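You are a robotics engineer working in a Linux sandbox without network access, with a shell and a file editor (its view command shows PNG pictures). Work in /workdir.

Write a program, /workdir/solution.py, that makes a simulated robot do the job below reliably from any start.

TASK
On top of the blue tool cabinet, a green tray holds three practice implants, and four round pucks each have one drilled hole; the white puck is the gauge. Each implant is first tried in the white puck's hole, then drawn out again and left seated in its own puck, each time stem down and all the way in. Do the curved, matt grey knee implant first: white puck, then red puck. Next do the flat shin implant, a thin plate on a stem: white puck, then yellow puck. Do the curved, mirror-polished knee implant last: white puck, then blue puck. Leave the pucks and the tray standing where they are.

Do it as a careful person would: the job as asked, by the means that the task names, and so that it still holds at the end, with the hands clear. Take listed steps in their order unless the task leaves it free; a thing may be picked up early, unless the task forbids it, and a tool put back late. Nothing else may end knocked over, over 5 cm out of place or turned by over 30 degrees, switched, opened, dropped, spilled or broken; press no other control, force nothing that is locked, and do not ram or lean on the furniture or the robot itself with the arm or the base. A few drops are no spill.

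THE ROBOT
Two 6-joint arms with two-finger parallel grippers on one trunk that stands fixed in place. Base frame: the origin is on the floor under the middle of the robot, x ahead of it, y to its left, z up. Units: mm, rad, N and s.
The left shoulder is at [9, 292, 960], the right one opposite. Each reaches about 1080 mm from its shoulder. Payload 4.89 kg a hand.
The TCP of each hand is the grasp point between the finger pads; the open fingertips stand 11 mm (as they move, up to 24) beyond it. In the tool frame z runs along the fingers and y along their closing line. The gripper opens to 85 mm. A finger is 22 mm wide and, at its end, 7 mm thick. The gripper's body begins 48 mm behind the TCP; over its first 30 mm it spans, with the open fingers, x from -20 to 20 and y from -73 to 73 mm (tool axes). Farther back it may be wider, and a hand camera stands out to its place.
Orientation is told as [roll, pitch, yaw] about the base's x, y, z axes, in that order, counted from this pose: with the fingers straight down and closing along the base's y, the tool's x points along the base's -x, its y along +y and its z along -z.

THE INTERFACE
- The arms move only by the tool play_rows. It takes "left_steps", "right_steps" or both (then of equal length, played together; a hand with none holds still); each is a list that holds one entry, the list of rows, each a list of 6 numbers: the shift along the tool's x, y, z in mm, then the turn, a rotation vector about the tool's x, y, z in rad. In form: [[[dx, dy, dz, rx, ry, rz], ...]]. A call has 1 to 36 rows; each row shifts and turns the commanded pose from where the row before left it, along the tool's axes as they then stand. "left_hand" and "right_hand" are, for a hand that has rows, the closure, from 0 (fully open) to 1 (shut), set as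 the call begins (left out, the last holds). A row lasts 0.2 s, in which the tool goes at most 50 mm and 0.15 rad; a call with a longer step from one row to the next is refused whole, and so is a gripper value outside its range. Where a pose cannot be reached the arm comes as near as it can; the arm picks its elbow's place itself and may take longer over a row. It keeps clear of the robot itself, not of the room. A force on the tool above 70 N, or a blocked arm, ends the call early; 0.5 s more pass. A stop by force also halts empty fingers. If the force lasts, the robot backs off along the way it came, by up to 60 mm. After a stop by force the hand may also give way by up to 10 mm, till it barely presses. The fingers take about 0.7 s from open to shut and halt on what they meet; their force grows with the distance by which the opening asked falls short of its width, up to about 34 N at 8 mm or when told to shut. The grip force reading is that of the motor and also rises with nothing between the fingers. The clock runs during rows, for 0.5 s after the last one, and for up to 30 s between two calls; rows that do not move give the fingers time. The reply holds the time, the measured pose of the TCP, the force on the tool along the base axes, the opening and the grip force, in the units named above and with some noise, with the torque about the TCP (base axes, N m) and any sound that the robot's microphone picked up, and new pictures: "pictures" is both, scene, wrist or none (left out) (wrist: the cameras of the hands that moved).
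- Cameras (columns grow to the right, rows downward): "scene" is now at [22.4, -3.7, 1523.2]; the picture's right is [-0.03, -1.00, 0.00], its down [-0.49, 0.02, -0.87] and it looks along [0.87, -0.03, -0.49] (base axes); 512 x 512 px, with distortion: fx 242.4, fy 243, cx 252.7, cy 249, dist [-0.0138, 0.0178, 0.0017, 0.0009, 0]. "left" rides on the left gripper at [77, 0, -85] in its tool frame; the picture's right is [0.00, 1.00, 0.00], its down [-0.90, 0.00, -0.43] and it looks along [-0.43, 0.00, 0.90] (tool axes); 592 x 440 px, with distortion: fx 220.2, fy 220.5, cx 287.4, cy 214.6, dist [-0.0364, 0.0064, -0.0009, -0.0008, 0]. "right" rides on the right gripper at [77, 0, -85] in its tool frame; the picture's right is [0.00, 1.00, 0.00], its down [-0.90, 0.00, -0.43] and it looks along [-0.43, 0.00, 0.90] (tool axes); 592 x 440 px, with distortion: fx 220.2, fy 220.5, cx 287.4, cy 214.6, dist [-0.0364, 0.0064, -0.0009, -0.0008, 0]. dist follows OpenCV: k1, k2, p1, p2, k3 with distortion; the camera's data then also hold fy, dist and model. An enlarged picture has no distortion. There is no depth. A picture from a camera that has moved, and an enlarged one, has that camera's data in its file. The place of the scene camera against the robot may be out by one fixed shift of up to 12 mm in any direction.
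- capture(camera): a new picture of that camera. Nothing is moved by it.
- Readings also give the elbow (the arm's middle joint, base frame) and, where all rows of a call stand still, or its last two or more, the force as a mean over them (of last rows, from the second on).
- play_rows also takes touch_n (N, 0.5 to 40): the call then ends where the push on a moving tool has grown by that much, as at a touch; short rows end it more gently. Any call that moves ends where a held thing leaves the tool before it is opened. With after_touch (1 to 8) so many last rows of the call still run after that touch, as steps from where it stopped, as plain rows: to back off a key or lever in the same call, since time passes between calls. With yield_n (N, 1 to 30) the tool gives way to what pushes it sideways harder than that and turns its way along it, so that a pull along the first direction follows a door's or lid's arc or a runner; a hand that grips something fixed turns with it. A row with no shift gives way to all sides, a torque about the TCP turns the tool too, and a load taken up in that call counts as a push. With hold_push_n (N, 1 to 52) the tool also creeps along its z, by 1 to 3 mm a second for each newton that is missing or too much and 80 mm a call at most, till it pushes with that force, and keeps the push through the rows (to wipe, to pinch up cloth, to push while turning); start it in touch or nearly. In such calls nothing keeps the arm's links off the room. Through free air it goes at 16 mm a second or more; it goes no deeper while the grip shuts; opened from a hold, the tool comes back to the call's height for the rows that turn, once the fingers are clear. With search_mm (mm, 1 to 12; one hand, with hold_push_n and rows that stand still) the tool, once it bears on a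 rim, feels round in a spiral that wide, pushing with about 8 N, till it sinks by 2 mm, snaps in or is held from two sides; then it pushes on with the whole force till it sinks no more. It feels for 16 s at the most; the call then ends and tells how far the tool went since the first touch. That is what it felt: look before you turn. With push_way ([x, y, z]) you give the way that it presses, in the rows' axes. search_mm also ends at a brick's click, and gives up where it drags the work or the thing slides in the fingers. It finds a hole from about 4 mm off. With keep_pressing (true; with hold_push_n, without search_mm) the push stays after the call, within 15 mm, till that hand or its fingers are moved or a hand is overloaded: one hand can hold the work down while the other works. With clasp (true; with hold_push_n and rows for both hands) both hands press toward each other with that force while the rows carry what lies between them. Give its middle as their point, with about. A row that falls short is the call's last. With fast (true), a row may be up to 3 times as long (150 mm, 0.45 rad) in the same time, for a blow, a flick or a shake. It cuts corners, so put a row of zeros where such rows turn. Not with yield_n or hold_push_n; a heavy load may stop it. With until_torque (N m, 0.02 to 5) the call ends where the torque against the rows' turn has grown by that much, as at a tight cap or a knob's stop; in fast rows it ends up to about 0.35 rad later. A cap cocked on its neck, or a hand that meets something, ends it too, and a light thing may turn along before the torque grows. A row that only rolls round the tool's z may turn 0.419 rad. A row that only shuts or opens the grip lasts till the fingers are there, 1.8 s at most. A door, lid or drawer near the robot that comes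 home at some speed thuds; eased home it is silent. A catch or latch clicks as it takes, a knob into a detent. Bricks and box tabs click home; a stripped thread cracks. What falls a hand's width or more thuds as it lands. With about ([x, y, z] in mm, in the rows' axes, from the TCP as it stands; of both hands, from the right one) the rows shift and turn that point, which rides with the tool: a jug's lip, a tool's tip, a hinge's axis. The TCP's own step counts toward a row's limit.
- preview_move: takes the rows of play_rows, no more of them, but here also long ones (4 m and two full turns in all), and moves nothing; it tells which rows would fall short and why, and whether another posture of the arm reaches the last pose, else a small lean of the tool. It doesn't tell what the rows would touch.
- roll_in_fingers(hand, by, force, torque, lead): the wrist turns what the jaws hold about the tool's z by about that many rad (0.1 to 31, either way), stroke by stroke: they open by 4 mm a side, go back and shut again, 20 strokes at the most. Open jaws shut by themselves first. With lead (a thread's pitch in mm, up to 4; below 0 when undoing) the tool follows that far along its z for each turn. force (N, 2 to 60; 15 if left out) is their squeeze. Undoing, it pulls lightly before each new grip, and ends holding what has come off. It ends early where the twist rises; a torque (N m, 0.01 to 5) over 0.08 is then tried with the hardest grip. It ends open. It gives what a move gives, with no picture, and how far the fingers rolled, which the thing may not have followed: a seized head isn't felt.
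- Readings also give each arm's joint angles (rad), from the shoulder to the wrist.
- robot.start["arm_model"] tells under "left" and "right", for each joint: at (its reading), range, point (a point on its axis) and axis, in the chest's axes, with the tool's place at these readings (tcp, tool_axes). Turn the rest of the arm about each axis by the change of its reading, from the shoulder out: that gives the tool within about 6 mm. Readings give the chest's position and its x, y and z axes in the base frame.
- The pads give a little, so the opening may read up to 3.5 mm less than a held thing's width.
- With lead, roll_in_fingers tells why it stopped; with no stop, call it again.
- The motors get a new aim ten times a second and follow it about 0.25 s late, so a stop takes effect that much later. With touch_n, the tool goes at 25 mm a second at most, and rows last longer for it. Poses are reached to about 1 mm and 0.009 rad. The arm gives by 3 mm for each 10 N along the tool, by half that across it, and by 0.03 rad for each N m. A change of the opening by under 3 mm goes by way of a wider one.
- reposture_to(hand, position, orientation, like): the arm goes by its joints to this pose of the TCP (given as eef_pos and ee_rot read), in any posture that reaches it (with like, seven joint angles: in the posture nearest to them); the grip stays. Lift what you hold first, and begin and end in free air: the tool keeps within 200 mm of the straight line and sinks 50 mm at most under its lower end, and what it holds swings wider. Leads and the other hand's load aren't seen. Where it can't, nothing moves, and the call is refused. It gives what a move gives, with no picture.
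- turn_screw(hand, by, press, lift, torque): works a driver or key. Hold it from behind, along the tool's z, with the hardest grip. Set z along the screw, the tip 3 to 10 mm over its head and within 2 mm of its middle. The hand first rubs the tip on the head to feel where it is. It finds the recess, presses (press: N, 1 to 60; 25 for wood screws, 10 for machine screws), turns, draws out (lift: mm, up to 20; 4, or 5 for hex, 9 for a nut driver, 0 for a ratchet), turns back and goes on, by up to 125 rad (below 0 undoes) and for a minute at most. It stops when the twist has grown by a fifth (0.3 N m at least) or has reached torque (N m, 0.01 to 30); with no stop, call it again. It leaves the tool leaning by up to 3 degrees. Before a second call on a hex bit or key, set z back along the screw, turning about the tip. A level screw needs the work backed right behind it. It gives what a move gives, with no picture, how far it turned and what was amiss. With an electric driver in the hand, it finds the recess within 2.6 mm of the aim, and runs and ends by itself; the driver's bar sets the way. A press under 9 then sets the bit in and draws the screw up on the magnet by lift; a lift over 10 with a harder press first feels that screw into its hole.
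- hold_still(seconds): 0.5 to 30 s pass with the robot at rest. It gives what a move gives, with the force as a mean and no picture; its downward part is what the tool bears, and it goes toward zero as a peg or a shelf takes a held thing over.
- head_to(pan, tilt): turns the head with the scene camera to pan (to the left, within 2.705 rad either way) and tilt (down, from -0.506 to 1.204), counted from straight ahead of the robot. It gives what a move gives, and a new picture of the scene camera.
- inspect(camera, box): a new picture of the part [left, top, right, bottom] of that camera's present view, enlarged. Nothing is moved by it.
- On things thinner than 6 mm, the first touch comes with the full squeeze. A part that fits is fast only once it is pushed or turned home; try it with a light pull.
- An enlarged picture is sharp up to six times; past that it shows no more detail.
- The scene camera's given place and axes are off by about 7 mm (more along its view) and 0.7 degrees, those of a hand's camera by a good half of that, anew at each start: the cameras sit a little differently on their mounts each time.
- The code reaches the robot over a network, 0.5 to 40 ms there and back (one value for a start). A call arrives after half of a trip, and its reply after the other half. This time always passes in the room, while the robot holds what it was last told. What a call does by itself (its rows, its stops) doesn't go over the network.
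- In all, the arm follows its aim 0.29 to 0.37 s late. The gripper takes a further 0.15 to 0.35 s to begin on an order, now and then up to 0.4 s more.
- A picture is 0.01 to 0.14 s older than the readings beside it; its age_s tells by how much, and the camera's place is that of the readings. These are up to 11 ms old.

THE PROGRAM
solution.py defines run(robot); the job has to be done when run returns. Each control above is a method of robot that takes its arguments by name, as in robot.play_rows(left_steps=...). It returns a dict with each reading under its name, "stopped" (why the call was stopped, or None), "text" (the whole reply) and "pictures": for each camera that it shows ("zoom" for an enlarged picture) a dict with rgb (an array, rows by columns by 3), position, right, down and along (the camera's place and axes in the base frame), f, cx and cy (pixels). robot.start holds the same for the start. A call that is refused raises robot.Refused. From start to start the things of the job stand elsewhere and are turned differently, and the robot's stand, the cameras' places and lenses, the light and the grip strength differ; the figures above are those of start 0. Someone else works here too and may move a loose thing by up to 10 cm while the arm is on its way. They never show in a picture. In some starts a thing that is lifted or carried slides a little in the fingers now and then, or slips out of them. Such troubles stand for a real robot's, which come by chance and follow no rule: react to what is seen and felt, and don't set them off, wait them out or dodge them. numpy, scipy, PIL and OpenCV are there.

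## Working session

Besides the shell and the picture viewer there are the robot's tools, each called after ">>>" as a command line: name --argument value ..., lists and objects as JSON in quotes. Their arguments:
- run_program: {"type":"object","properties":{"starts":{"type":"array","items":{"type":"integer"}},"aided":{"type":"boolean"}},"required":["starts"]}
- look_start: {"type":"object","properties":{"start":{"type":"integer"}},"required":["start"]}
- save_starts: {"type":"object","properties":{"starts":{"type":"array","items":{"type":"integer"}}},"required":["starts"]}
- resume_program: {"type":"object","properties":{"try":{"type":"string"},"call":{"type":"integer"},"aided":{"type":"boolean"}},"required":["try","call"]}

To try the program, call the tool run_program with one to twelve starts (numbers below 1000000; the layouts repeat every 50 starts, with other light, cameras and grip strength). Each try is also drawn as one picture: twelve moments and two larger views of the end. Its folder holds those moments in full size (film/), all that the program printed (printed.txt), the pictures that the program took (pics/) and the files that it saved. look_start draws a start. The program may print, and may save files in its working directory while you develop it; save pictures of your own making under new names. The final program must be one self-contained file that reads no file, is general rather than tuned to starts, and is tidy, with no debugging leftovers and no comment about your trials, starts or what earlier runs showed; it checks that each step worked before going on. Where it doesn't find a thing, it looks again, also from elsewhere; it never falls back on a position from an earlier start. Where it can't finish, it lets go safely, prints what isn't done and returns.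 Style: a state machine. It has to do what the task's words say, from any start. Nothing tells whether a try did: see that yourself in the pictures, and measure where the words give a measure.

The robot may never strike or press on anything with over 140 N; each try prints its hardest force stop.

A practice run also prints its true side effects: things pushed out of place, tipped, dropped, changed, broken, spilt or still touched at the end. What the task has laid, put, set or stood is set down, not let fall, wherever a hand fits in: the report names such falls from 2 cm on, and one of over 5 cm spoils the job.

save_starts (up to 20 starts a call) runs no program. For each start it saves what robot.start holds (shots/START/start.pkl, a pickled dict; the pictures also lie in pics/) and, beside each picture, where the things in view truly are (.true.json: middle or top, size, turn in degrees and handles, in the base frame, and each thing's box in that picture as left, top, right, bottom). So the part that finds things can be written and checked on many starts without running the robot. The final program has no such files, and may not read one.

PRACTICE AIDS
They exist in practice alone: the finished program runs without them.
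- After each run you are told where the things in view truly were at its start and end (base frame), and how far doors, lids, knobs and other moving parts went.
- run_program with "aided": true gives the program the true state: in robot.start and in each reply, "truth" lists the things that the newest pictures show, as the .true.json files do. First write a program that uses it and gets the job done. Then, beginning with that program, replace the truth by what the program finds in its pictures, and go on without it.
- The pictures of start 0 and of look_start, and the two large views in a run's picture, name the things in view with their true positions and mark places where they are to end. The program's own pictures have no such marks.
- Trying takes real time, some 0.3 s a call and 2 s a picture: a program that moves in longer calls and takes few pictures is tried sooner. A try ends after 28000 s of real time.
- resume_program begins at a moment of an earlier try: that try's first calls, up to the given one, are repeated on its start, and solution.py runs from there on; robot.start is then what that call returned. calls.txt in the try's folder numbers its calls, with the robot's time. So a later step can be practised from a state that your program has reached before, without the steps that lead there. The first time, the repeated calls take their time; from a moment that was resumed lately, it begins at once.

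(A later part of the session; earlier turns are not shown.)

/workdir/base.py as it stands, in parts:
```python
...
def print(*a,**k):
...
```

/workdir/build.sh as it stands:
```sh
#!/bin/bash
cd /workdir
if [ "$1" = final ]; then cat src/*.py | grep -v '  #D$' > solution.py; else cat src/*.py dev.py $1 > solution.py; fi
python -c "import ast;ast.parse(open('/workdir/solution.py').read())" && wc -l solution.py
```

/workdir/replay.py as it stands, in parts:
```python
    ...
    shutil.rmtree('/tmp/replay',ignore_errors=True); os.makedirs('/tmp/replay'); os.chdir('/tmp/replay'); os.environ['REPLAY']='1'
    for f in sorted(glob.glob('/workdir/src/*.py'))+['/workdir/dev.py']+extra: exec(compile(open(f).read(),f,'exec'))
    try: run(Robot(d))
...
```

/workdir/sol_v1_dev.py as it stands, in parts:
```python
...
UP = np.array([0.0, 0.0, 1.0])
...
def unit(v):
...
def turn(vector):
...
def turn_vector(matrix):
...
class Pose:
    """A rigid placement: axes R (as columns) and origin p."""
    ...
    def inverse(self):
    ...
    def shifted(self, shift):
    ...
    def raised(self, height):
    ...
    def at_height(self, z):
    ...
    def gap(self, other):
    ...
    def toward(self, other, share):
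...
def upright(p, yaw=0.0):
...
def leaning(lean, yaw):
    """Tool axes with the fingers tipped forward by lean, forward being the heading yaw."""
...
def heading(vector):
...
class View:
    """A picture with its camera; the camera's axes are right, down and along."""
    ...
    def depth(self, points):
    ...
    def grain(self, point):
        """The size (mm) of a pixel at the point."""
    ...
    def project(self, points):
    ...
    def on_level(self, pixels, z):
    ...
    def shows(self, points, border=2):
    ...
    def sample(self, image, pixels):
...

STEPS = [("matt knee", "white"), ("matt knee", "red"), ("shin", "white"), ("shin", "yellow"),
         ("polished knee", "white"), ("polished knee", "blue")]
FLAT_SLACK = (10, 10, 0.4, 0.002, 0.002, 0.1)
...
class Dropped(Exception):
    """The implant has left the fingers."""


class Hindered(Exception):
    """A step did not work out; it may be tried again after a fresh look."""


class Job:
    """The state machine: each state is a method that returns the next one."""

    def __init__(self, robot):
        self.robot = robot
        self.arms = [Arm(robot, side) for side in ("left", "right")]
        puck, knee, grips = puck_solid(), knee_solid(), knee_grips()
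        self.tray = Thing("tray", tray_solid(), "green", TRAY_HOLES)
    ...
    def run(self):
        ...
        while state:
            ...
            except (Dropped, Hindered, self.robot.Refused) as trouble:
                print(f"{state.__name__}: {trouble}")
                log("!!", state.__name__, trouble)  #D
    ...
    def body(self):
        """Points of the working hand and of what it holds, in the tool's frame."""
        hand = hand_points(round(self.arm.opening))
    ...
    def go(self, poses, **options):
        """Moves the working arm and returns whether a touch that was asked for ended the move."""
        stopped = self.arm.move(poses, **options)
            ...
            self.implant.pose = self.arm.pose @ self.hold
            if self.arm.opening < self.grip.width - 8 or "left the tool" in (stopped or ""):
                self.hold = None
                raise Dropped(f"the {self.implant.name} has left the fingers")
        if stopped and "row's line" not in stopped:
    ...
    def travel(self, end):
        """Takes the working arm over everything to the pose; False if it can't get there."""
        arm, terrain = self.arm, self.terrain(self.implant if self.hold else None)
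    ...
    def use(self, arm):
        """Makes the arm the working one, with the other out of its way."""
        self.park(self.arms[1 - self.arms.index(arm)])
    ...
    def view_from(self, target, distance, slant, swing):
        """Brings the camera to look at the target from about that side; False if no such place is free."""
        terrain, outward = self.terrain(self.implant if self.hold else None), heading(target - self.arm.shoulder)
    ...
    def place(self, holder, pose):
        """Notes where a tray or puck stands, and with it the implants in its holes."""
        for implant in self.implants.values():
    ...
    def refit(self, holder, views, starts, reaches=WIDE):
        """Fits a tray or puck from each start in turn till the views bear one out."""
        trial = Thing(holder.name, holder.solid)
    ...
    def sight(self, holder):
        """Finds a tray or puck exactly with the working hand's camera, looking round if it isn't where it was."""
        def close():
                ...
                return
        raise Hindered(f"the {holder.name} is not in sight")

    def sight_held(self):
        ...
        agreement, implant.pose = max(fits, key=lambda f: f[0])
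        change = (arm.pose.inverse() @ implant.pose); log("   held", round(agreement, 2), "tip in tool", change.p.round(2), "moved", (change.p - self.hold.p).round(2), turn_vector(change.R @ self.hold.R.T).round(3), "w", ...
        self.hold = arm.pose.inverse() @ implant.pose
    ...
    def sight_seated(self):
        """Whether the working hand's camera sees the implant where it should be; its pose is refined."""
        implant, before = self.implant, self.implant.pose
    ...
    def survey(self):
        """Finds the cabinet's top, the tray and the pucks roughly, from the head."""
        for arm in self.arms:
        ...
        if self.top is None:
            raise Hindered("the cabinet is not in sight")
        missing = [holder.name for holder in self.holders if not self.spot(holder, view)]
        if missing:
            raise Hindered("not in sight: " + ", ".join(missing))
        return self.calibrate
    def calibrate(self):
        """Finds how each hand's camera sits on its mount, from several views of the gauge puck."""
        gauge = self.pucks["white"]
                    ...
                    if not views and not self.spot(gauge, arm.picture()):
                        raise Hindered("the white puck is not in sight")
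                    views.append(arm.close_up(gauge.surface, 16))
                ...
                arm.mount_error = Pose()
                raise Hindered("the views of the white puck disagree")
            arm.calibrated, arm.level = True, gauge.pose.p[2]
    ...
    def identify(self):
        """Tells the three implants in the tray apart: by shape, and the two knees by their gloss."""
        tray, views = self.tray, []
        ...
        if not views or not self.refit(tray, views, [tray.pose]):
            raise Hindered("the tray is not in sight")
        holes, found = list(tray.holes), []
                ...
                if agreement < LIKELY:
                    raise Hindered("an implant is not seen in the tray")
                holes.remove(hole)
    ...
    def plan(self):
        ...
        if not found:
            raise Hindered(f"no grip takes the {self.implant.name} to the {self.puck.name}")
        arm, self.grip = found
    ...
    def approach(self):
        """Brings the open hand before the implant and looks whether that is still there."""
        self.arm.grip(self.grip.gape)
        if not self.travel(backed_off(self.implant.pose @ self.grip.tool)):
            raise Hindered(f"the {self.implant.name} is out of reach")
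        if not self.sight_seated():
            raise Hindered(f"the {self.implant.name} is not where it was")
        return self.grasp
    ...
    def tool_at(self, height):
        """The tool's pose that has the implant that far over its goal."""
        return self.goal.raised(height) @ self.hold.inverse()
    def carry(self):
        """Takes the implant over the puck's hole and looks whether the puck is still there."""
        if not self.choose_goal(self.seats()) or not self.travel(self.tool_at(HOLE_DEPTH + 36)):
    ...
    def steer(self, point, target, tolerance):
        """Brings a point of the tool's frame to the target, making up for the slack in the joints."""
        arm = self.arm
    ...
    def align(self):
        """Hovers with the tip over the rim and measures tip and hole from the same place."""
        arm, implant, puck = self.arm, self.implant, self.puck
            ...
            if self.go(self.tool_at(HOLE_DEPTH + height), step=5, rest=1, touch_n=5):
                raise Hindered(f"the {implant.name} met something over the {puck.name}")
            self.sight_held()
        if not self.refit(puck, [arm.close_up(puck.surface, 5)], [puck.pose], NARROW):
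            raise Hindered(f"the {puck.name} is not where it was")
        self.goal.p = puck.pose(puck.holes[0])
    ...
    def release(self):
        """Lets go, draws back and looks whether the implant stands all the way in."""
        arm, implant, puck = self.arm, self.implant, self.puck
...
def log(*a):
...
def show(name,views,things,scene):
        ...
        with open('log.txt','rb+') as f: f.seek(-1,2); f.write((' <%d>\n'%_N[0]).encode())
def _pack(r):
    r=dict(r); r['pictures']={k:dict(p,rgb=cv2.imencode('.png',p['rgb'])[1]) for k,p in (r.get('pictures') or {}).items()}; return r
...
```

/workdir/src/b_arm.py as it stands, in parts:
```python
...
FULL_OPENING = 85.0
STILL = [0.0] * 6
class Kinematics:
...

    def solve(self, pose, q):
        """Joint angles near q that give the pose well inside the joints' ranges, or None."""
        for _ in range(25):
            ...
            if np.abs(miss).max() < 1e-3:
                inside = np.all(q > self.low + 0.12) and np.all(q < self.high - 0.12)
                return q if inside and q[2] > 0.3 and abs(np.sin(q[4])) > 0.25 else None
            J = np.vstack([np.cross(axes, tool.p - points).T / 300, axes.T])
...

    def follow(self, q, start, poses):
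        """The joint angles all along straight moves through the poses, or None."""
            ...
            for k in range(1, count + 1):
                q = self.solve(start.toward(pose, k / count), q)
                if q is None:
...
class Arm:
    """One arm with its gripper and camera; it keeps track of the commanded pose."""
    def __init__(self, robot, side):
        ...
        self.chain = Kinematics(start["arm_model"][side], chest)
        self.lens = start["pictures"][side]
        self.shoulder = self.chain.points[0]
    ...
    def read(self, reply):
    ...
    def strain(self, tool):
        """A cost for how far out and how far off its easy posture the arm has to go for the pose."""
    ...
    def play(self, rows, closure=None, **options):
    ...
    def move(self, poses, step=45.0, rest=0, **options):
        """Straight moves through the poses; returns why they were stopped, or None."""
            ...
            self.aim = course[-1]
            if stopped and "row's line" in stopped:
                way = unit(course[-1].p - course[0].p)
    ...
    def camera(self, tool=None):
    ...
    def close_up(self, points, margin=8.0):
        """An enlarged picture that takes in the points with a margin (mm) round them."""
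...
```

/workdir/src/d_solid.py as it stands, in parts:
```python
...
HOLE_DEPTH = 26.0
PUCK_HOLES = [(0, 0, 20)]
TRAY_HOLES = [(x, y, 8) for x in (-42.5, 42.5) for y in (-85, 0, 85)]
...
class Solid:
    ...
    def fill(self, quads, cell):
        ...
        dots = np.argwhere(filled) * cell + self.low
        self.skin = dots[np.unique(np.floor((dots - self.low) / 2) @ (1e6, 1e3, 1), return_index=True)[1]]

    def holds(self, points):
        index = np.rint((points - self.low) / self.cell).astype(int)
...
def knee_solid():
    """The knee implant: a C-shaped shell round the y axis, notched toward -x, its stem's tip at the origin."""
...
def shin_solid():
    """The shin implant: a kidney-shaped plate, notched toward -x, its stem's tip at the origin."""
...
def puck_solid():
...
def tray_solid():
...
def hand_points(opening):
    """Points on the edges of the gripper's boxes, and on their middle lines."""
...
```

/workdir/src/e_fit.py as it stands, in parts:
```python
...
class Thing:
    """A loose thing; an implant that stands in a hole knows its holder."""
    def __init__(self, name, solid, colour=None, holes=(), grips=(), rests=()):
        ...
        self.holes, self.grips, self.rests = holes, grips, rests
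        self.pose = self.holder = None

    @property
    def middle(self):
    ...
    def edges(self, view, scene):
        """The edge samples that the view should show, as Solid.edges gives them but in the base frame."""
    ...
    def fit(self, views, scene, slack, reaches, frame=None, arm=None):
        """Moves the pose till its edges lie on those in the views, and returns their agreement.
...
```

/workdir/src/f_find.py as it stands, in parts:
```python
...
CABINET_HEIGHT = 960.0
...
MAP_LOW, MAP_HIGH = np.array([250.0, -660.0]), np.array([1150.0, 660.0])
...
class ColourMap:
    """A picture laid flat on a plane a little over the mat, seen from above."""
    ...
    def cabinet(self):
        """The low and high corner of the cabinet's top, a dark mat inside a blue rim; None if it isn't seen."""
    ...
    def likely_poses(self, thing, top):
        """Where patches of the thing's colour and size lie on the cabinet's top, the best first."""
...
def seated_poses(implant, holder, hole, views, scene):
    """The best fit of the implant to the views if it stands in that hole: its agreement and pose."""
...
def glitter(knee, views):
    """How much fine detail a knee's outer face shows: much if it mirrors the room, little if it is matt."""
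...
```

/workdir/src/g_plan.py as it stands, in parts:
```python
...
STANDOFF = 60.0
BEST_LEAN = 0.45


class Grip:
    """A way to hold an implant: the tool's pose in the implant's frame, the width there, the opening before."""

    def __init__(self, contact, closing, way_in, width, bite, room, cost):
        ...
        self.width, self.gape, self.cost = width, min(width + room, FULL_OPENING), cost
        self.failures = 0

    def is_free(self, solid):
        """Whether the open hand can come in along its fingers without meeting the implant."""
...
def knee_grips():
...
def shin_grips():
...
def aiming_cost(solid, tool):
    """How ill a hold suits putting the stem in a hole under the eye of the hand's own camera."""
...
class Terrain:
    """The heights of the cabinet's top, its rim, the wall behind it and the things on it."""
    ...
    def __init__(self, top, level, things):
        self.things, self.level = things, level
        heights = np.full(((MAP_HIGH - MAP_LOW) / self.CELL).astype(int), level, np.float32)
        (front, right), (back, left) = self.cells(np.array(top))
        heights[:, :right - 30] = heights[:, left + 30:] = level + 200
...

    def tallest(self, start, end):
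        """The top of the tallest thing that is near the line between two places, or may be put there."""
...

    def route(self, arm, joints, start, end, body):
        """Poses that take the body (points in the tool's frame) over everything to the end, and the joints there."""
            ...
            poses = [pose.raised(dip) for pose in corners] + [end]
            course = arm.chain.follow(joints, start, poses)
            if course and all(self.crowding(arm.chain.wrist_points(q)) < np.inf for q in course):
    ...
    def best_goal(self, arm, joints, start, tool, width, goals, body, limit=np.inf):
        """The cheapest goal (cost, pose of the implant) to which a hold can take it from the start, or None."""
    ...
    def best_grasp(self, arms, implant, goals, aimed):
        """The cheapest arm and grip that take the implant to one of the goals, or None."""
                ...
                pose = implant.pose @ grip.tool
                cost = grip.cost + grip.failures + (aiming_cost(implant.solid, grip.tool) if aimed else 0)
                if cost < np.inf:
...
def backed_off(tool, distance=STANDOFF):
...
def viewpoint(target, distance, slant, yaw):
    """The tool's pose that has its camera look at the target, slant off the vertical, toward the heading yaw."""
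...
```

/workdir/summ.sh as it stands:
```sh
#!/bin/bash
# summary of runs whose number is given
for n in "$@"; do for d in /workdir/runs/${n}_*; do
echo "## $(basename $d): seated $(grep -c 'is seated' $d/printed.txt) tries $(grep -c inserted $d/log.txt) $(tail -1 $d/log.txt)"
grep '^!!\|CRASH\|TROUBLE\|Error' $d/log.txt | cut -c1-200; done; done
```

View /workdir/pics/a.png

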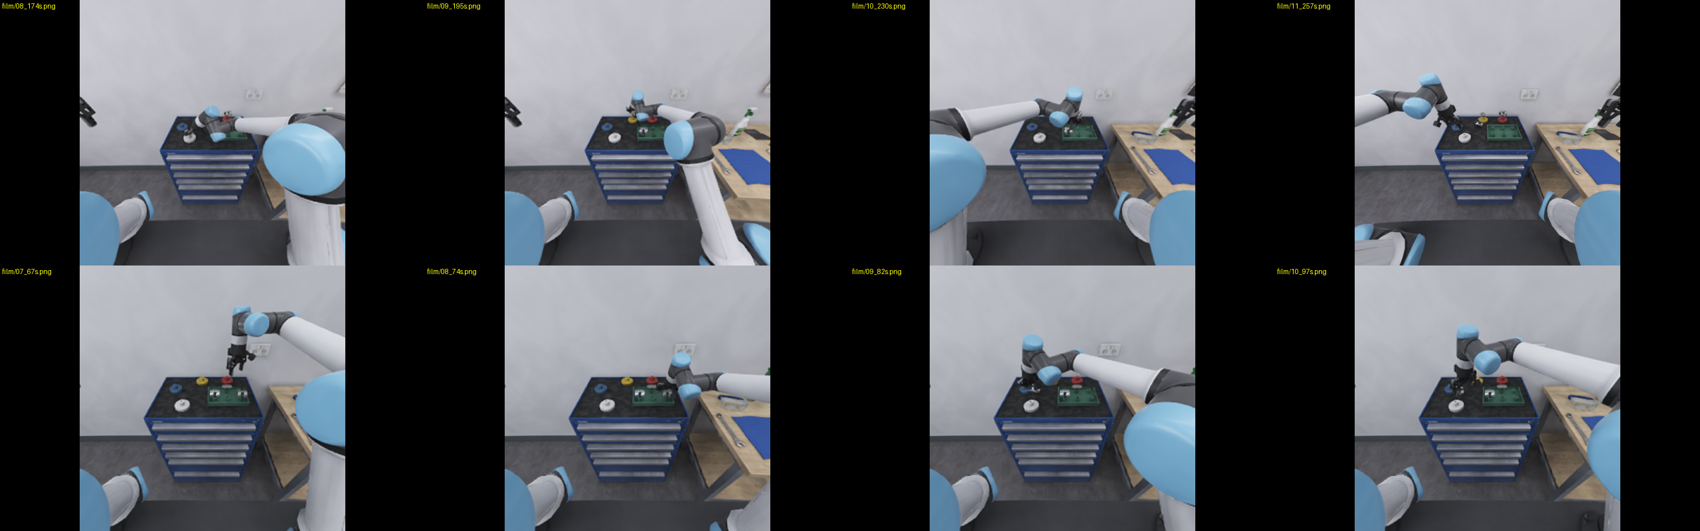

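```bash
cd /workdir && cat >> src/f_find.py <<'EOF'


# ---------------------------------------------------------------- finding an implant that lies anyhow

def stray_metal(view, scene, top, level):
    """A mask of the bare metal on the cabinet's top that no known thing accounts for."""
    def paint(points, value):
        if np.all(view.depth(points) > 10):
            cv2.fillConvexPoly(free, cv2.convexHull(np.clip(view.project(points), -3000, 3000).astype(np.int32)), value)

    rows, columns = np.indices(view.size[::-1])[:, ::4, ::4]
    pixels = np.c_[columns.ravel(), rows.ravel()]
    places = view.on_level(pixels, level + 15)
    free = np.all((places[:, :2] > top[0] + 12) & (places[:, :2] < top[1] - 12), 1) & (view.depth(places) > 0)
    free = cv2.resize(np.uint8(free).reshape(rows.shape), view.size, interpolation=cv2.INTER_NEAREST)
    for thing in scene:
        if thing.pose and thing.colour in (None, "white"):
            paint(thing.middle + 1.06 * (thing.surface - thing.middle), 0)
    for box in view.hand[1] if view.hand else ():
        paint(view.hand[0].inverse()(list(itertools.product(*(box + [[-2], [2]]).T))), 0)
    _, saturation, value = cv2.split(cv2.cvtColor(cv2.GaussianBlur(view.rgb, (0, 0), 0.8), cv2.COLOR_RGB2HSV))
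    grey = (free > 0) & (saturation < 55)
    mat = np.clip(np.percentile(value[grey], 30), 35, 75) if grey.any() else 255
    return np.float32(grey & (value > 1.5 * mat + 12))


def metal_places(views, masks, places):
    """For each place, how much stray metal the views show round it."""
    shares = []
    for view, mask in zip(views, masks):
        blurred = cv2.GaussianBlur(mask, (0, 0), 16 / max(np.median(view.grain(places)), 0.2))
        shares.append(view.sample(blurred, view.project(places)) * view.shows(places))
    return np.mean(np.sqrt(shares), 0) ** 2


def spread_directions(count):
    z = 1 - (2 * np.arange(count) + 1) / count
    angle = np.arange(count) * np.pi * (3 - np.sqrt(5))
    return np.c_[np.sqrt(1 - z * z) * np.cos(angle), np.sqrt(1 - z * z) * np.sin(angle), z]


@functools.cache
def all_turns():
    """Orientations about eight degrees apart."""
    tilts = [Rotation.align_vectors([way], [UP])[0].as_matrix() for way in spread_directions(560)]
    return np.array([tilt @ turn(UP * yaw) for tilt in tilts for yaw in np.arange(36) * np.pi / 18])


@functools.cache
def outlines(solid):
    """Directions all round a solid, and evenly spread samples of the edges seen from each."""
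    ways, samples = spread_directions(500), []
    for way in ways:
        points, across, length = solid.edges(solid.centre + 220 * way)
        picks = np.searchsorted(np.cumsum(length), (np.arange(56) + 0.5) / 56 * length.sum())
        samples.append((points[picks] - solid.centre, across[picks]))
    return ways, np.float32(samples)


def edge_patches(view, centre, shifts):
    """Round the centre, at 1.5 mm a cell: the evidence for an edge in eight directions, at each shift."""
    span = (np.arange(336) - 167.5) * 0.5
    sight = unit(centre - view.pose.p)
    right = unit(np.cross(view.pose.R[:, 1], sight))
    axes = np.array([right, np.cross(sight, right)])
    plane = centre + np.stack(np.meshgrid(span, span), -1) @ axes
    tones = cv2.GaussianBlur(view.sample(view.tones, view.project(plane)), (0, 0), 0.7)
    dx, dy = (cv2.Sobel(tones, -1, *order, scale=1 / 4) for order in ((1, 0), (0, 1)))
    xx, xy, yy = (cv2.GaussianBlur(np.sum(a * b, -1), (0, 0), 1.5) for a, b in ((dx, dx), (dx, dy), (dy, dy)))
    evidence = []
    for angle in np.arange(8) * np.pi / 4:
        strength = np.maximum((xx - yy) * np.cos(angle) + 2 * xy * np.sin(angle), 0) / (xx + yy + 0.008)
        spread = cv2.dilate(np.float32(strength ** 3), cv2.getStructuringElement(cv2.MORPH_ELLIPSE, (7, 7)))
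        evidence.append(cv2.GaussianBlur(spread, (0, 0), 2.5)[1::3, 1::3])
    evidence = np.uint8(255 * np.maximum(evidence - 0.6 * np.mean(evidence, 0), 0))
    cells = np.rint(shifts @ axes.T / 3).astype(int)
    steps, which = np.unique(cells, axis=0, return_inverse=True)
    patches = np.stack([np.roll(evidence, (-2 * down, -2 * across), (1, 2)) for across, down in steps], -1)
    return sight, axes, patches, which.ravel()


def matching_poses(solid, views, centre, turns, count):
    """The poses near the centre whose outlines best match the edges in the views."""
    shifts = np.array([s for s in itertools.product(range(-18, 19, 3), repeat=3) if np.linalg.norm(s) < 20])
    ways, samples = outlines(solid)
    prepared = [(view, *edge_patches(view, centre, shifts)) for view in views]
    scores, places = [], []
    for chunk in np.array_split(np.float32(turns), len(turns) // 1000 + 1):
        total = 0
        for view, sight, axes, patches, which in prepared:
            points, across = samples[np.argmax(-sight @ chunk @ ways.T, 1)].transpose(1, 0, 2, 3)
            to_view = (np.float32([*axes, sight]) @ chunk).transpose(0, 2, 1)
            points, across, distance = points @ to_view, across @ to_view, np.linalg.norm(centre - view.pose.p)
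            cells = np.rint(points[..., :2] * (distance / (distance + points[..., 2:])) / 1.5 + 55.5).astype(int).clip(0, 111)
            direction = np.rint(np.arctan2(across[..., 1], across[..., 0]) * 8 / np.pi).astype(int) % 8
            total = total + patches[direction, cells[..., 1], cells[..., 0]].sum(1, dtype=np.uint16)[:, which]
        scores += list(total.max(1))
        places += list(centre + shifts[total.argmax(1)])
    poses = []
    for index in np.argsort(scores)[::-1]:
        pose = Pose(places[index] - turns[index] @ solid.centre, turns[index])
        if all(pose.gap(other)[1] > 0.25 for other in poses):
            poses.append(pose)
            if len(poses) == count:
                break
    return poses


def best_pose(implant, views, scene, poses, slack, frame=None):
    """Fits the implant from each of the poses, and returns the best agreement and its pose."""
    trial, scene = Thing(implant.name, implant.solid), [thing for thing in scene if thing is not implant]
    for reaches, others, keep in (((4, 3, 2, 1.2), [], 6), ((2, 1.5, 1, 0.7, 0.5), scene, 1)):
        fits = [(trial.fit(views, others, slack, reaches, frame), trial.pose) for trial.pose in poses]
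        fits = sorted(fits, key=lambda pair: -pair[0])[:keep]
        poses = [pose for _, pose in fits]
    return fits[0]
EOF
python - <<'EOF'
s=open('/workdir/src/d_solid.py').read()
s=s.replace("return_index=True)[1]]\n","return_index=True)[1]]\n        self.centre = self.skin.mean(0)\n")
open('/workdir/src/d_solid.py','w').write(s)
s=open('/workdir/src/b_arm.py').read()
s=s.replace('''    def solve(self, pose, q):
        """Joint angles near q that give the pose well inside the joints' ranges, or None."""''','''    def solve(self, pose, q, margin):
        """Joint angles near q that give the pose with a margin (rad) from limits and singular postures, or None."""''')
s=s.replace('''np.all(q > self.low + 0.12) and np.all(q < self.high - 0.12)
                return q if inside and q[2] > 0.3 and abs(np.sin(q[4])) > 0.25 else None''','''np.all(q > self.low + margin) and np.all(q < self.high - margin)
                return q if inside and q[2] > 2.5 * margin and abs(np.sin(q[4])) > 2 * margin else None''')
s=s.replace("def follow(self, q, start, poses):","def follow(self, q, start, poses, margin=0.14):").replace("k / count), q)","k / count), q, margin)")
open('/workdir/src/b_arm.py','w').write(s)
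s=open('/workdir/src/g_plan.py').read()
s=s.replace("def route(self, arm, joints, start, end, body):","def route(self, arm, joints, start, end, body, margin=0.14):").replace("course = arm.chain.follow(joints, start, poses)","course = arm.chain.follow(joints, start, poses, margin)")
s=s.replace('''    def tallest(self''','''    def free_places(self):
        """The roomiest places on the mat, each with a cost."""
        room, places = cv2.distanceTransform(np.uint8(self.tight < self.level + 2), cv2.DIST_L2, 5) * self.CELL, []
        room[:self.cells(self.top)[0, 0] + 10] = 0
        while len(places) < 4 and room.max() > 48:
            row, column = np.unravel_index(room.argmax(), room.shape)
            places.append((max(0, 110 - room.max()) / 80, np.r_[MAP_LOW + np.array([row, column]) * self.CELL, self.level]))
            cv2.circle(room, (int(column), int(row)), 40, 0, -1)
        return places

    def tallest(self''')
s=s.replace("self.things, self.level = things, level","self.top, self.level, self.things = top, level, things").replace("self.cells(np.array(top))","self.cells(top)")
open('/workdir/src/g_plan.py','w').write(s)
EOF
cat > src/h_job.py <<'EOF'


# ---------------------------------------------------------------- the workplace and the hands

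FLAT_SLACK = (10, 10, 0.4, 0.002, 0.002, 0.1)
SEATED_SLACK = (2, 2, 1.0, 0.03, 0.03, 0.15)
LYING_SLACK = (6, 6, 6, 0.25, 0.25, 0.25)
HELD_SLACK = (4, 1.5, 4, 0.03, 0.15, 0.04)
WIDE, NARROW = (7, 5, 3, 2, 1.2, 0.7, 0.4), (2, 1.3, 0.8, 0.5, 0.4, 0.3)
SURE, LIKELY = 0.55, 0.42


class Dropped(Exception):
    """The implant has left the fingers."""


class Hindered(Exception):
    """A step did not work out; it may be tried again after a fresh look."""


class Workplace:
    """What is known of the things on the cabinet, and the ways to move over them and look at them."""

    def __init__(self, robot):
        self.robot = robot
        self.arms = [Arm(robot, side) for side in ("left", "right")]
        puck, knee, grips = puck_solid(), knee_solid(), knee_grips()
        self.tray = Thing("tray", tray_solid(), "green", TRAY_HOLES)
        self.pucks = {colour: Thing(colour + " puck", puck, colour, PUCK_HOLES) for colour in ("white", "red", "yellow", "blue")}
        self.holders = [self.tray, *self.pucks.values()]
        self.implants = {"matt knee": Thing("matt knee", knee, grips=grips, rests=KNEE_RESTS),
                         "shin": Thing("shin", shin_solid(), grips=shin_grips(), rests=SHIN_RESTS),
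                         "polished knee": Thing("polished knee", knee, grips=grips, rests=KNEE_RESTS)}
        self.things = self.holders + list(self.implants.values())
        self.level, self.top, self.scene_error = CABINET_HEIGHT, None, np.zeros(3)
        self.arm, self.implant = self.arms[1], None
        self.grip = self.hold = None

    def terrain(self, without=None):
        return Terrain(self.top, self.level, [thing for thing in self.things if thing.pose and thing is not without])

    def body(self):
        """Points of the working hand and of what it holds, in the tool's frame."""
        hand = hand_points(round(self.arm.opening))
        return np.vstack([hand, self.hold(self.implant.solid.skin[::5])]) if self.hold else hand

    def go(self, poses, **options):
        """Moves the working arm and returns whether a touch that was asked for ended the move."""
        stopped = self.arm.move(poses, **options)
        if stopped and "row's line" not in stopped: log("   stopped:", stopped[:150], self.arm.force)  #D
        if self.hold:
            self.implant.pose = self.arm.pose @ self.hold
            if self.arm.opening < self.grip.width - 8 or "left the tool" in (stopped or ""):
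                self.hold = None
                raise Dropped(f"the {self.implant.name} has left the fingers")
        if stopped and "row's line" not in stopped:
            raise Hindered(stopped)
        return bool(stopped)

    def steer(self, point, target, tolerance):
        """Brings a point of the tool's frame to the target, making up for the slack in the joints."""
        for gain in (0.85, 0.8, 0.7, 0.6, 0.6):
            miss = target - self.arm.pose(point)
            log("   steer", miss.round(2))  #D
            if np.linalg.norm(miss * (1, 1, 0.3)) < tolerance:
                break
            self.go(self.arm.aim.shifted(miss * gain), rest=1)

    def travel(self, end):
        """Takes the working arm over everything to the pose; False if it can't get there."""
        arm, terrain = self.arm, self.terrain(self.implant if self.hold else None)
        way = terrain.route(arm, arm.joints, arm.aim, end, self.body(), margin=0.06)
        if way:
            arm.parked = False
            self.go(way[0], step=30 if self.hold else 45, rest=1)
        return bool(way)

    def park(self, arm):
        if not arm.parked:
            rest = Pose([330, np.sign(arm.shoulder[1]) * 470, self.level + 330], leaning(0, 0))
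            high = arm.aim.at_height(max(arm.aim.p[2], self.level + 170))
            easy = Pose((high.p + rest.p) / 2, leaning(0.2, heading(high.p - arm.shoulder)))
            direct = arm.chain.follow(arm.joints, arm.pose, [high, rest], 0.06)
            arm.move([high, rest] if direct else [high, easy, rest])
            arm.parked = True

    def use(self, arm):
        """Makes the arm the working one, with the other out of its way."""
        self.park(self.arms[1 - self.arms.index(arm)])
        self.arm = arm

    def use_nearest(self, place):
        self.use(min(self.arms, key=lambda arm: np.linalg.norm(place - arm.shoulder) + 80 * arm.parked))

    def view_from(self, target, distance, slant, swing):
        """Brings the camera to look at the target from about that side; False if no such place is free."""
        terrain, outward = self.terrain(self.implant if self.hold else None), heading(target - self.arm.shoulder)
        for farther, share, steeper in itertools.product((0, 50, 100), (1, 0.5, 0), (0, 0.3, 0.6)):
            pose = viewpoint(target, distance + farther, min(slant + steeper, 1.1), outward + share * swing)
            if self.arm.strain(pose) < 1.5 and terrain.crowding(pose.raised(-20)(self.body())) == 0 and self.travel(pose):
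                return True
        return False

    def scene_view(self):
        picture = self.robot.head_to(pan=0.0, tilt=0.65)["pictures"]["scene"]
        return View(picture, pose=View(picture).told.shifted(-self.scene_error))

    def place(self, holder, pose):
        """Notes where a tray or puck stands, and with it the implants in its holes."""
        for implant in self.implants.values():
            if implant.holder is holder:
                implant.pose = pose @ holder.pose.inverse() @ implant.pose
        holder.pose = pose

    def refit(self, holder, views, starts, reaches=WIDE):
        """Fits a tray or puck from each start in turn till the views bear one out."""
        trial = Thing(holder.name, holder.solid)
        scene = [thing for thing in self.things if thing is not holder]
        for trial.pose in starts:
            slack = FLAT_SLACK if holder is self.tray else FLAT_SLACK[:5] + (0.001,)
            agreement = trial.fit(views, scene, slack, reaches)
            log("   refit", holder.name, trial.pose.p.round(2), round(agreement, 2)); show(holder.name, views, [trial], scene)  #D
            if agreement > (SURE if views[0].grain(trial.middle) < 1 else LIKELY):
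                self.place(holder, trial.pose)
                return True
        return False

    def spot(self, holder, view):
        return self.refit(holder, [view], ColourMap(view, self.level).likely_poses(holder, self.top))

    def sight(self, holder):
        """Finds a tray or puck exactly with the working hand's camera, looking round if it isn't where it was."""
        def close():
            return self.refit(holder, [self.arm.close_up(holder.surface, 12)], [holder.pose.at_height(self.level)])

        if close() or (self.spot(holder, self.arm.picture()) and close()):
            return
        for distance, slant, swing in ((300, 0.5, 0), (300, 0.7, 0.8), (300, 0.7, -0.8)):
            if self.view_from(holder.middle, distance, slant, swing) and self.spot(holder, self.arm.picture()) and close():
                return
        raise Hindered(f"the {holder.name} is not in sight")

    def sight_held(self):
        """Measures how the implant sits in the fingers."""
        arm, implant = self.arm, self.implant
        view = arm.close_up(np.vstack([implant.surface, implant.pose.p]), 12)
        fits = []
        for reaches, bonus in ((NARROW[1:], 0.06), ((4, 3) + NARROW, 0)):
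            implant.pose = arm.pose @ self.hold
            fits.append((implant.fit([view], self.things, HELD_SLACK, reaches, arm.pose) + bonus, implant.pose))
        agreement, implant.pose = max(fits, key=lambda pair: pair[0])
        if agreement < 0.62:
            expected = arm.pose @ self.hold
            turns = all_turns()[np.sum(all_turns() * expected.R, (1, 2)) > 1 + 2 * np.cos(0.8)]
            poses = matching_poses(implant.solid, [view], expected(implant.solid.centre), turns, 20)
            found = best_pose(implant, [view], self.things, poses, LYING_SLACK)
            log("   held search", round(agreement, 2), round(found[0], 2))  #D
            agreement, implant.pose = max([(agreement, implant.pose), found], key=lambda pair: pair[0])
        change = (arm.pose.inverse() @ implant.pose); log("   held", round(agreement, 2), "tip in tool", change.p.round(2), "moved", (change.p - self.hold.p).round(2), turn_vector(change.R @ self.hold.R.T).round(3), "w", arm.opening); show("held", [view], [implant], self.things)  #D
        self.hold = arm.pose.inverse() @ implant.pose

    def sight_resting(self):
        """Whether the working hand's camera sees the implant where it should be; its pose is refined."""
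        implant, before = self.implant, self.implant.pose
        view = self.arm.close_up(implant.surface, 12)
        if implant.holder:
            agreement = implant.fit([view], self.things, SEATED_SLACK, (3,) + NARROW, Pose(before.p))
        else:
            agreement = implant.fit([view], self.things, (0.4, 0.4, 0.2, 0.01, 0.01, 0.01), NARROW[1:])
        log("   resting", round(agreement, 2), implant.pose.p.round(2), "moved", (implant.pose.p - before.p).round(2), turn_vector(implant.pose.R @ before.R.T).round(3)); show("resting", [view], [implant], self.things)  #D
        if agreement < LIKELY:
            implant.pose = before
        return agreement >= LIKELY

    def holder_of(self, implant):
        """The tray or puck in whose hole the implant stands all the way in, or None."""
        for holder in self.holders:
            gaps = holder.pose(holder.holes) - implant.pose.p
            if np.linalg.norm(gaps, axis=1).min() < 3.5 and implant.pose.R[2, 2] > np.cos(0.12):
                return holder
        return None

    def examine(self, place):
        """Looks at a place from three sides and takes what lies there for the implant, if it fits."""
        implant, views, masks = self.implant, [], []
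        self.use_nearest(place)
        grid = np.stack(np.meshgrid(np.arange(-45, 46, 3), np.arange(-45, 46, 3), np.arange(9, 70, 3)), -1)
        for slant, swing in ((0.1, 0), (0.7, -1.1), (0.7, 1.1)):
            if self.view_from(place, 230, slant, swing):
                views.append(self.arm.close_up(place[None], 72))
                masks.append(stray_metal(views[-1], self.things, self.top, self.level))
                places = grid + np.r_[place[:2], self.level]
                metal = metal_places(views, masks, places) - 1e-4 * np.linalg.norm(places - place, axis=-1)
                place = places[np.unravel_index(metal.argmax(), metal.shape)]
        if len(views) < 2:
            return False
        keep_case(self, views, place)  #D
        poses = matching_poses(implant.solid, views, place, all_turns(), 30)
        agreement, pose = best_pose(implant, views, self.things, poses, LYING_SLACK)
        implant.pose = pose; log("   examine", place, round(agreement, 2), "middle", implant.middle.round(1), "axis", pose.R[:, 2].round(2), "y", pose.R[:, 1].round(2)); show("examine", views, [implant], self.things); implant.pose = None  #D
        if agreement < LIKELY:
            return False
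        implant.pose = pose
        for holder in self.holders:
            if np.linalg.norm(holder.middle - place) < holder.solid.radius + 50:
                self.refit(holder, views, [holder.pose], WIDE[2:])
        implant.holder = self.holder_of(implant)
        return True

    def look_over(self, place, swing):
        """From high over a place: checks the tray and pucks, and gives the places of stray metal, the most first."""
        self.use_nearest(place)
        if not self.view_from(place, 340, 0.25, swing):
            return
        view = self.arm.picture()
        colours = ColourMap(view, self.level)
        for holder in self.holders:
            if np.mean(view.shows(holder.surface)) > 0.8 and not self.refit(holder, [view], [holder.pose]):
                self.refit(holder, [view], colours.likely_poses(holder, self.top))
        places = colours.places + 15 * UP
        metal = metal_places([view], [stray_metal(view, self.things, self.top, self.level)], places)
        show("over", [view], self.things, self.things)  #D
        for _ in range(2):
            place = places[np.unravel_index(metal.argmax(), metal.shape)]
            log("   metal", place, metal.max())  #D
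            if metal.max() > 0.12:
                yield place
            metal[np.linalg.norm(places - place, axis=-1) < 60] = 0


# ---------------------------------------------------------------- the job

STEPS = [("matt knee", "white"), ("matt knee", "red"), ("shin", "white"), ("shin", "yellow"),
         ("polished knee", "white"), ("polished knee", "blue")]
PROBES = [(0, 0), (0, 0), (1.5, 0), (-1.5, 0), (3, 0), (-3, 0), (0, 1.5), (0, -1.5)]
PATIENCE = 12


class Job(Workplace):
    """The state machine: each state is a method that returns the next one."""

    def __init__(self, robot):
        super().__init__(robot)
        self.steps, self.setbacks, self.probes = list(STEPS), 0, 0
        self.puck = self.goal = self.straight_in = None

    def run(self):
        state = self.survey
        while state:
            log("==", state.__name__, self.steps[:1], self.arm.side)  #D
            try:
                state = state()
            except (Dropped, Hindered, self.robot.Refused) as trouble:
                print(f"{state.__name__}: {trouble}")
                log("!!", state.__name__, trouble)  #D
                state = self.after_trouble(state)

    def after_trouble(self, state):
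        self.setbacks += 1
        if state == self.finish:
            return None
        if self.setbacks > PATIENCE:
            return self.finish
        if not self.implant:
            return self.survey
        return self.carry if self.hold else self.search

    def survey(self):
        """Finds the cabinet's top, the tray and the pucks roughly, from the head."""
        for arm in self.arms:
            self.park(arm)
        view = self.scene_view()
        self.top = ColourMap(view, self.level).cabinet()
        if self.top is None:
            raise Hindered("the cabinet is not in sight")
        missing = [holder.name for holder in self.holders if not self.spot(holder, view)]
        if missing:
            raise Hindered("not in sight: " + ", ".join(missing))
        return self.calibrate

    def calibrate(self):
        """Finds how each hand's camera sits on its mount, from several views of the gauge puck."""
        gauge = self.pucks["white"]
        for arm in self.arms:
            if arm.calibrated:
                continue
            self.use(arm)
            rough, views = gauge.pose, []
            for distance, slant, swing in ((270, 0.5, 0), (170, 0.9, -0.9), (170, 0.1, 0), (190, 0.9, 0.9)):
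                if self.view_from(gauge.middle, distance, slant, swing):
                    if not views and not self.spot(gauge, arm.picture()):
                        raise Hindered("the white puck is not in sight")
                    views.append(arm.close_up(gauge.surface, 16))
            gauge.fit(views, self.things, (15, 15, 10, 0.001, 0.001, 0.001), (7, 5, 4) + WIDE[2:] + NARROW[3:], arm=arm)
            log("   calib", arm.side, gauge.pose.p.round(2), arm.mount_error.p.round(2), np.degrees(turn_vector(arm.mount_error.R)).round(2), [round(gauge.agreement([v], self.things), 2) for v in views]); show("calib", views, [gauge], self.things)  #D
            if len(views) < 3 or min(gauge.agreement([view], self.things) for view in views) < SURE:
                arm.mount_error = Pose()
                raise Hindered("the views of the white puck disagree")
            arm.calibrated = True
            if not self.scene_error.any():
                self.level, self.scene_error = gauge.pose.p[2], rough.p - gauge.pose.p
                self.top = self.top - self.scene_error[:2]
                for holder in self.holders:
                    holder.pose = holder.pose if holder is gauge else holder.pose.shifted(-self.scene_error)
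        return self.identify

    def identify(self):
        """Tells the three implants in the tray apart: by shape, and the two knees by their gloss."""
        tray, views = self.tray, []
        self.use_nearest(tray.middle)
        for slant, swing in ((0.5, -0.4), (0.1, 0.3)):
            if self.view_from(tray.middle, 310, slant, swing):
                if not views:
                    self.sight(tray)
                views.append(self.arm.close_up(np.vstack([tray.surface, tray.surface + 50 * UP]), 0))
        if not views or not self.refit(tray, views, [tray.pose]):
            raise Hindered("the tray is not in sight")
        holes, found = list(tray.holes), []
        for implant, count in ((self.implants["matt knee"], 2), (self.implants["shin"], 1)):
            fits = sorted(((*seated_poses(implant, tray, hole, views, self.holders), hole) for hole in holes), key=lambda f: -f[0])
            log("   ident", implant.name, [(round(f[0], 2), f[2][:2]) for f in fits])  #D
            for agreement, pose, hole in fits[:count]:
                if agreement < 0.36:
                    raise Hindered("an implant is not seen in the tray")
                holes.remove(hole)
                found.append(pose)
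        matt, shin, polished = self.implants.values()
        matt.pose, polished.pose, shin.pose = found
        log("   glitter", glitter(matt, views), glitter(polished, views))  #D
        if glitter(matt, views) > glitter(polished, views):
            matt.pose, polished.pose = polished.pose, matt.pose
        matt.holder = shin.holder = polished.holder = tray
        show("ident", views, self.things, self.things)  #D
        return self.plan

    def seats(self):
        """The implant's poses in the puck's hole, each with a cost."""
        return [(0.0, upright(self.puck.pose(self.puck.holes[0]), yaw)) for yaw in np.arange(36) * np.pi / 18]

    def rests(self):
        """Poses in which the implant may be laid on the mat, each with a cost."""
        solid, goals = self.implant.solid, []
        for (crowding, place), (cost, tilt), yaw in itertools.product(
                self.terrain(self.implant).free_places(), self.implant.rests, np.arange(16) * np.pi / 8):
            axes = turn(UP * yaw) @ turn(tilt)
            pose = Pose(place - axes @ solid.middle, axes)
            pose = pose.raised(self.level - pose(solid.skin)[:, 2].min())
            goals.append((crowding + cost + 0.5 * (axes[0, 2] + 0.3) ** 2, pose))
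        return goals

    def plan(self):
        """Chooses the arm and the grip: straight to the puck if that can be, else to lay the implant down better."""
        while self.steps and self.implants[self.steps[0][0]].holder is self.pucks[self.steps[0][1]]:
            print("The {} is seated in the {} puck.".format(*self.steps.pop(0)))
            self.setbacks = 0
        if not self.steps:
            return self.finish
        self.implant, self.puck = self.implants[self.steps[0][0]], self.pucks[self.steps[0][1]]
        terrain = self.terrain(self.implant)
        found = self.straight_in = terrain.best_grasp(self.arms, self.implant, self.seats(), True)
        found = found or terrain.best_grasp(self.arms, self.implant, self.rests(), False)
        if not found:
            raise Hindered(f"no grip takes the {self.implant.name}")
        arm, self.grip = found
        log("   plan", arm.side, "direct" if self.straight_in else "lay down", self.grip.tool.p.round(1), self.grip.tool.R[:, 2].round(2), self.grip.width, self.grip.gape, round(self.grip.cost, 2), "way", (self.implant.pose.R @ self.grip.tool.R[:, 2]).round(2))  #D
        self.use(arm)
        return self.approach

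    def approach(self):
        """Brings the open hand before the implant and looks whether that is still there."""
        self.arm.grip(self.grip.gape)
        if not self.travel(backed_off(self.implant.pose @ self.grip.tool)):
            raise Hindered(f"the {self.implant.name} is out of reach")
        if not self.sight_resting():
            raise Hindered(f"the {self.implant.name} is not where it was")
        return self.grasp

    def grasp(self):
        """Goes in along the fingers, shuts them and checks the width."""
        arm, implant, grip = self.arm, self.implant, self.grip
        tool = implant.pose @ grip.tool
        met = self.go([backed_off(tool, 40), tool], step=4, rest=1, touch_n=5)
        if not met or arm.pose.gap(tool)[0] < 3:
            if not met:
                self.steer(np.zeros(3), tool.p, 1.0)
            arm.grip(0)
            log("   gripped", met, arm.opening, arm.force)  #D
            if abs(arm.opening - grip.width) < 5:
                self.hold = arm.pose.inverse() @ implant.pose
                return self.lift
            arm.grip(grip.gape)
        log("   failed at", (arm.pose.p - tool.p).round(1), arm.force); show("failed", [arm.close_up(implant.surface, 20)], self.things, self.things)  #D
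        self.go(backed_off(tool), step=15)
        implant.bad_grips.append(grip)
        raise Hindered(f"the fingers did not get hold of the {implant.name} as planned")

    def lift(self):
        """Draws the implant straight up and measures how it sits in the fingers."""
        self.implant.holder, self.implant.bad_grips, self.probes = None, [], 0
        self.go(self.arm.aim.raised(HOLE_DEPTH + 12), step=8, rest=1)
        log("   lifted", self.arm.opening, self.arm.force)  #D
        self.sight_held()
        return self.carry if self.straight_in else self.lay_down

    def choose_goal(self, goals):
        arm, terrain = self.arm, self.terrain(self.implant)
        found = terrain.best_goal(arm, arm.joints, arm.aim, self.hold.inverse(), self.grip.width, goals, self.body())
        self.goal = found and found[1]
        return self.goal

    def tool_at(self, height):
        """The tool's pose that has the implant that far over its goal."""
        return self.goal.raised(height) @ self.hold.inverse()

    def carry(self):
        """Takes the implant over the puck's hole and looks whether the puck is still there."""
        if not self.choose_goal(self.seats()) or not self.travel(self.tool_at(HOLE_DEPTH + 36)):
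            return self.lay_down
        self.sight(self.puck)
        hole = self.puck.pose(self.puck.holes[0])
        if np.linalg.norm(hole - self.goal.p) > 20:
            return self.carry
        self.goal.p = hole
        self.sight_held()
        return self.align

    def align(self):
        """Hovers with the tip over the rim and measures tip and hole from the same place."""
        arm, implant, puck = self.arm, self.implant, self.puck
        for height in (17, 5):
            if self.go(self.tool_at(HOLE_DEPTH + height), step=5, rest=1, touch_n=5):
                raise Hindered(f"the {implant.name} met something over the {puck.name}")
            self.sight_held()
        if not self.refit(puck, [arm.close_up(puck.surface, 5)], [puck.pose], NARROW):
            raise Hindered(f"the {puck.name} is not where it was")
        self.goal.p = puck.pose(puck.holes[0])
        return self.insert

    def insert(self):
        """Lowers the stem till it touches; if that is on the rim, lifts it and tries again a little aside."""
        arm, implant = self.arm, self.implant
        ahead = unit((self.goal.p - arm.camera().p) * (1, 1, 0))
        aside = np.array(PROBES[self.probes % len(PROBES)]) @ [ahead, np.cross(UP, ahead)]
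        self.steer(self.hold.p, self.goal.p + aside + UP * (HOLE_DEPTH + 2.5), 0.4)
        height = implant.pose.p[2] - self.goal.p[2]
        levels = np.r_[height - 1:HOLE_DEPTH - 4:-1, HOLE_DEPTH - 6:3:-3, 3:-5:-1]
        touched = self.go([arm.aim.raised(level - height) for level in levels], touch_n=3)
        miss = implant.pose.p - self.goal.p
        log("   inserted", touched, miss.round(2), arm.force, turn_vector(implant.pose.R @ self.goal.R.T).round(3), "probe", self.probes)  #D
        if miss[2] < 3:
            return self.release
        show("stuck", [arm.close_up(implant.pose.p[None], 30)], [implant, self.puck], self.things)  #D
        self.go(arm.aim.raised(HOLE_DEPTH + 5 - miss[2]), step=5)
        self.probes += 1
        if self.probes % len(PROBES) == 0:
            raise Hindered(f"the stem does not enter the {self.puck.name}")
        return self.align if self.probes % len(PROBES) == 1 else self.insert

    def let_go(self):
        self.arm.grip(min(self.grip.width + 16, FULL_OPENING))
        self.hold = None
        self.go(backed_off(self.arm.aim), step=15, rest=1)

    def release(self):
        """Lets go, draws back and looks whether the implant stands all the way in."""
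        implant = self.implant
        self.let_go()
        implant.holder = self.puck
        implant.holder = self.holder_of(implant) if self.sight_resting() else None
        if implant.holder is not self.puck:
            raise Hindered(f"the {implant.name} is not seen seated in the {self.puck.name}")
        return self.plan

    def lay_down(self):
        """Sets the implant down on the mat, so that it can be taken with a better grip."""
        if not self.choose_goal(self.rests()) or not self.travel(self.tool_at(30)):
            raise Hindered(f"there is no place to lay the {self.implant.name}")
        log("   lay at", self.goal.p.round(1), self.goal.R[:, 2].round(2), self.goal.R[:, 1].round(2))  #D
        self.sight_held()
        self.go([self.tool_at(height) for height in np.r_[24:8:-4, 8:-7:-1.5]], touch_n=3)
        log("   laid", (self.implant.pose.p - self.goal.p).round(1), self.arm.force)  #D
        self.let_go()
        self.setbacks += 1
        return self.search if self.setbacks <= PATIENCE else self.finish

    def search(self):
        """Finds the implant again: first where it last was, then all over the cabinet's top."""
        implant = self.implant
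        last = np.r_[implant.middle[:2], self.level + 30] if implant.pose else None
        implant.pose = implant.holder = None
        self.arm.grip(FULL_OPENING)
        shares = [(0.5, 0.5), (0.6, 0.8), (0.6, 0.2), (0.3, 0.7), (0.3, 0.3)]
        places = [np.r_[self.top[0] + share * (self.top[1] - self.top[0]), self.level + 30] for share in shares]
        for place, swing in zip([] if last is None else [last] + places, itertools.cycle((0, 0.6, -0.6))):
            for suspect in self.look_over(place, swing):
                if self.examine(suspect):
                    return self.plan
        print(f"The {implant.name} is not to be found.")
        return self.finish

    def finish(self):
        """Takes both hands clear and tells what is left undone."""
        for arm in self.arms:
            self.park(arm)
        for name, colour in self.steps:
            print(f"Not done: the {name} into the {colour} puck.")
        return None


def run(robot):
    Job(robot).run()
EOF
python - <<'EOF'
s=open('/workdir/src/g_plan.py').read()
s=s.replace("        self.failures = 0\n","")
s=s.replace("BEST_LEAN = 0.45\n",'''BEST_LEAN = 0.45
# How an implant may be laid on the mat: a cost, and its tilt from upright as a rotation vector.
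KNEE_RESTS = [(0, (np.pi / 2, 0, 0)), (0, (-np.pi / 2, 0, 0)), (4, (np.pi, 0, 0))]
SHIN_RESTS = [(0, (0, -1.23, 0)), (0, (0, 1.23, 0)), (0.4, (0, -1.42, 0)), (0.4, (0, 1.42, 0)), (4, (np.pi, 0, 0))]
''')
s=s.replace("cost = grip.cost + grip.failures + (aiming_cost(implant.solid, grip.tool) if aimed else 0)","""cost = grip.cost + sum(grip.resembles(bad) for bad in implant.bad_grips)
                cost += aiming_cost(implant.solid, grip.tool) if aimed else 0""")
s=s.replace('''    def is_free(self, solid):''','''    def resembles(self, other):
        return self.width == other.width and self.tool.R[:, 2] @ other.tool.R[:, 2] > 0.95

    def is_free(self, solid):''')
open('/workdir/src/g_plan.py','w').write(s)
s=open('/workdir/src/e_fit.py').read()
s=s.replace("        self.pose = self.holder = None\n","        self.pose, self.holder, self.bad_grips = None, None, []\n")
open('/workdir/src/e_fit.py','w').write(s)
s=open('/workdir/dev.py').read()
s=s.replace("def _pack(r):",'''def keep_case(job,views,place):
    if os.environ.get('REPLAY'): return
    pickle.dump(dict(name=job.implant.name,place=place,top=job.top,level=job.level,things={t.name:t.pose and (t.pose.p,t.pose.R) for t in job.things},side=job.arm.side,puck=job.puck.name,
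      views=[dict(pic=dict(position=v.told.p,right=v.told.R[:,0],down=v.told.R[:,1],along=v.told.R[:,2],f=v.f[0],fy=v.f[1],cx=v.centre[0],cy=v.centre[1],rgb=v.rgb),err=(job.arm.mount_error.p,job.arm.mount_error.R)) for v in views]),open('case%03d.pkl'%_N[0],'wb'))
def _pack(r):''')
open('/workdir/dev.py','w').write(s)
EOF
cat > e8.py <<'EOF'
# recovery test: lets each implant fall once on purpose, somewhere on its way (dev only)
_rng=np.random.default_rng(); _carry=Job.carry
def carry(self):
    done=self.__dict__.setdefault('_dropped',{}); name=self.implant.name
    want=done.setdefault(name,['white','white','own'][_rng.integers(3)])
    if want and (want=='white')==(self.steps[0][1]=='white') and self.choose_goal(self.seats()):
        done[name]=None; share=float(np.clip(_rng.uniform(-0.15,1.15),0,1))
        end=self.tool_at(HOLE_DEPTH+36); mid=self.arm.aim.toward(end,share).at_height(max(end.p[2],self.arm.aim.p[2])+(15 if 0<share<1 else 0)).shifted(np.r_[_rng.normal(0,2,2),0])
        if self.travel(mid):
            log('   TEST DROP',name,round(share,2),self.implant.pose.p.round(0)); self.arm.grip(85); self.arm.play([STILL]*8); self.hold=None
            raise Dropped('test drop')
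    return _carry(self)
Job.carry=carry
EOF
./build.sh e8.py; sed -i "s/grep '^!!\\\\|CRASH/grep '^!!\\\\|examine\\\\|lay down\\\\|CRASH/" summ.sh; cat summ.sh | tail -1
```

```text
1537 solution.py
grep '^!!\|examine\|lay down\|CRASH\|TROUBLE\|Error' $d/log.txt | cut -c1-200; done; done
```

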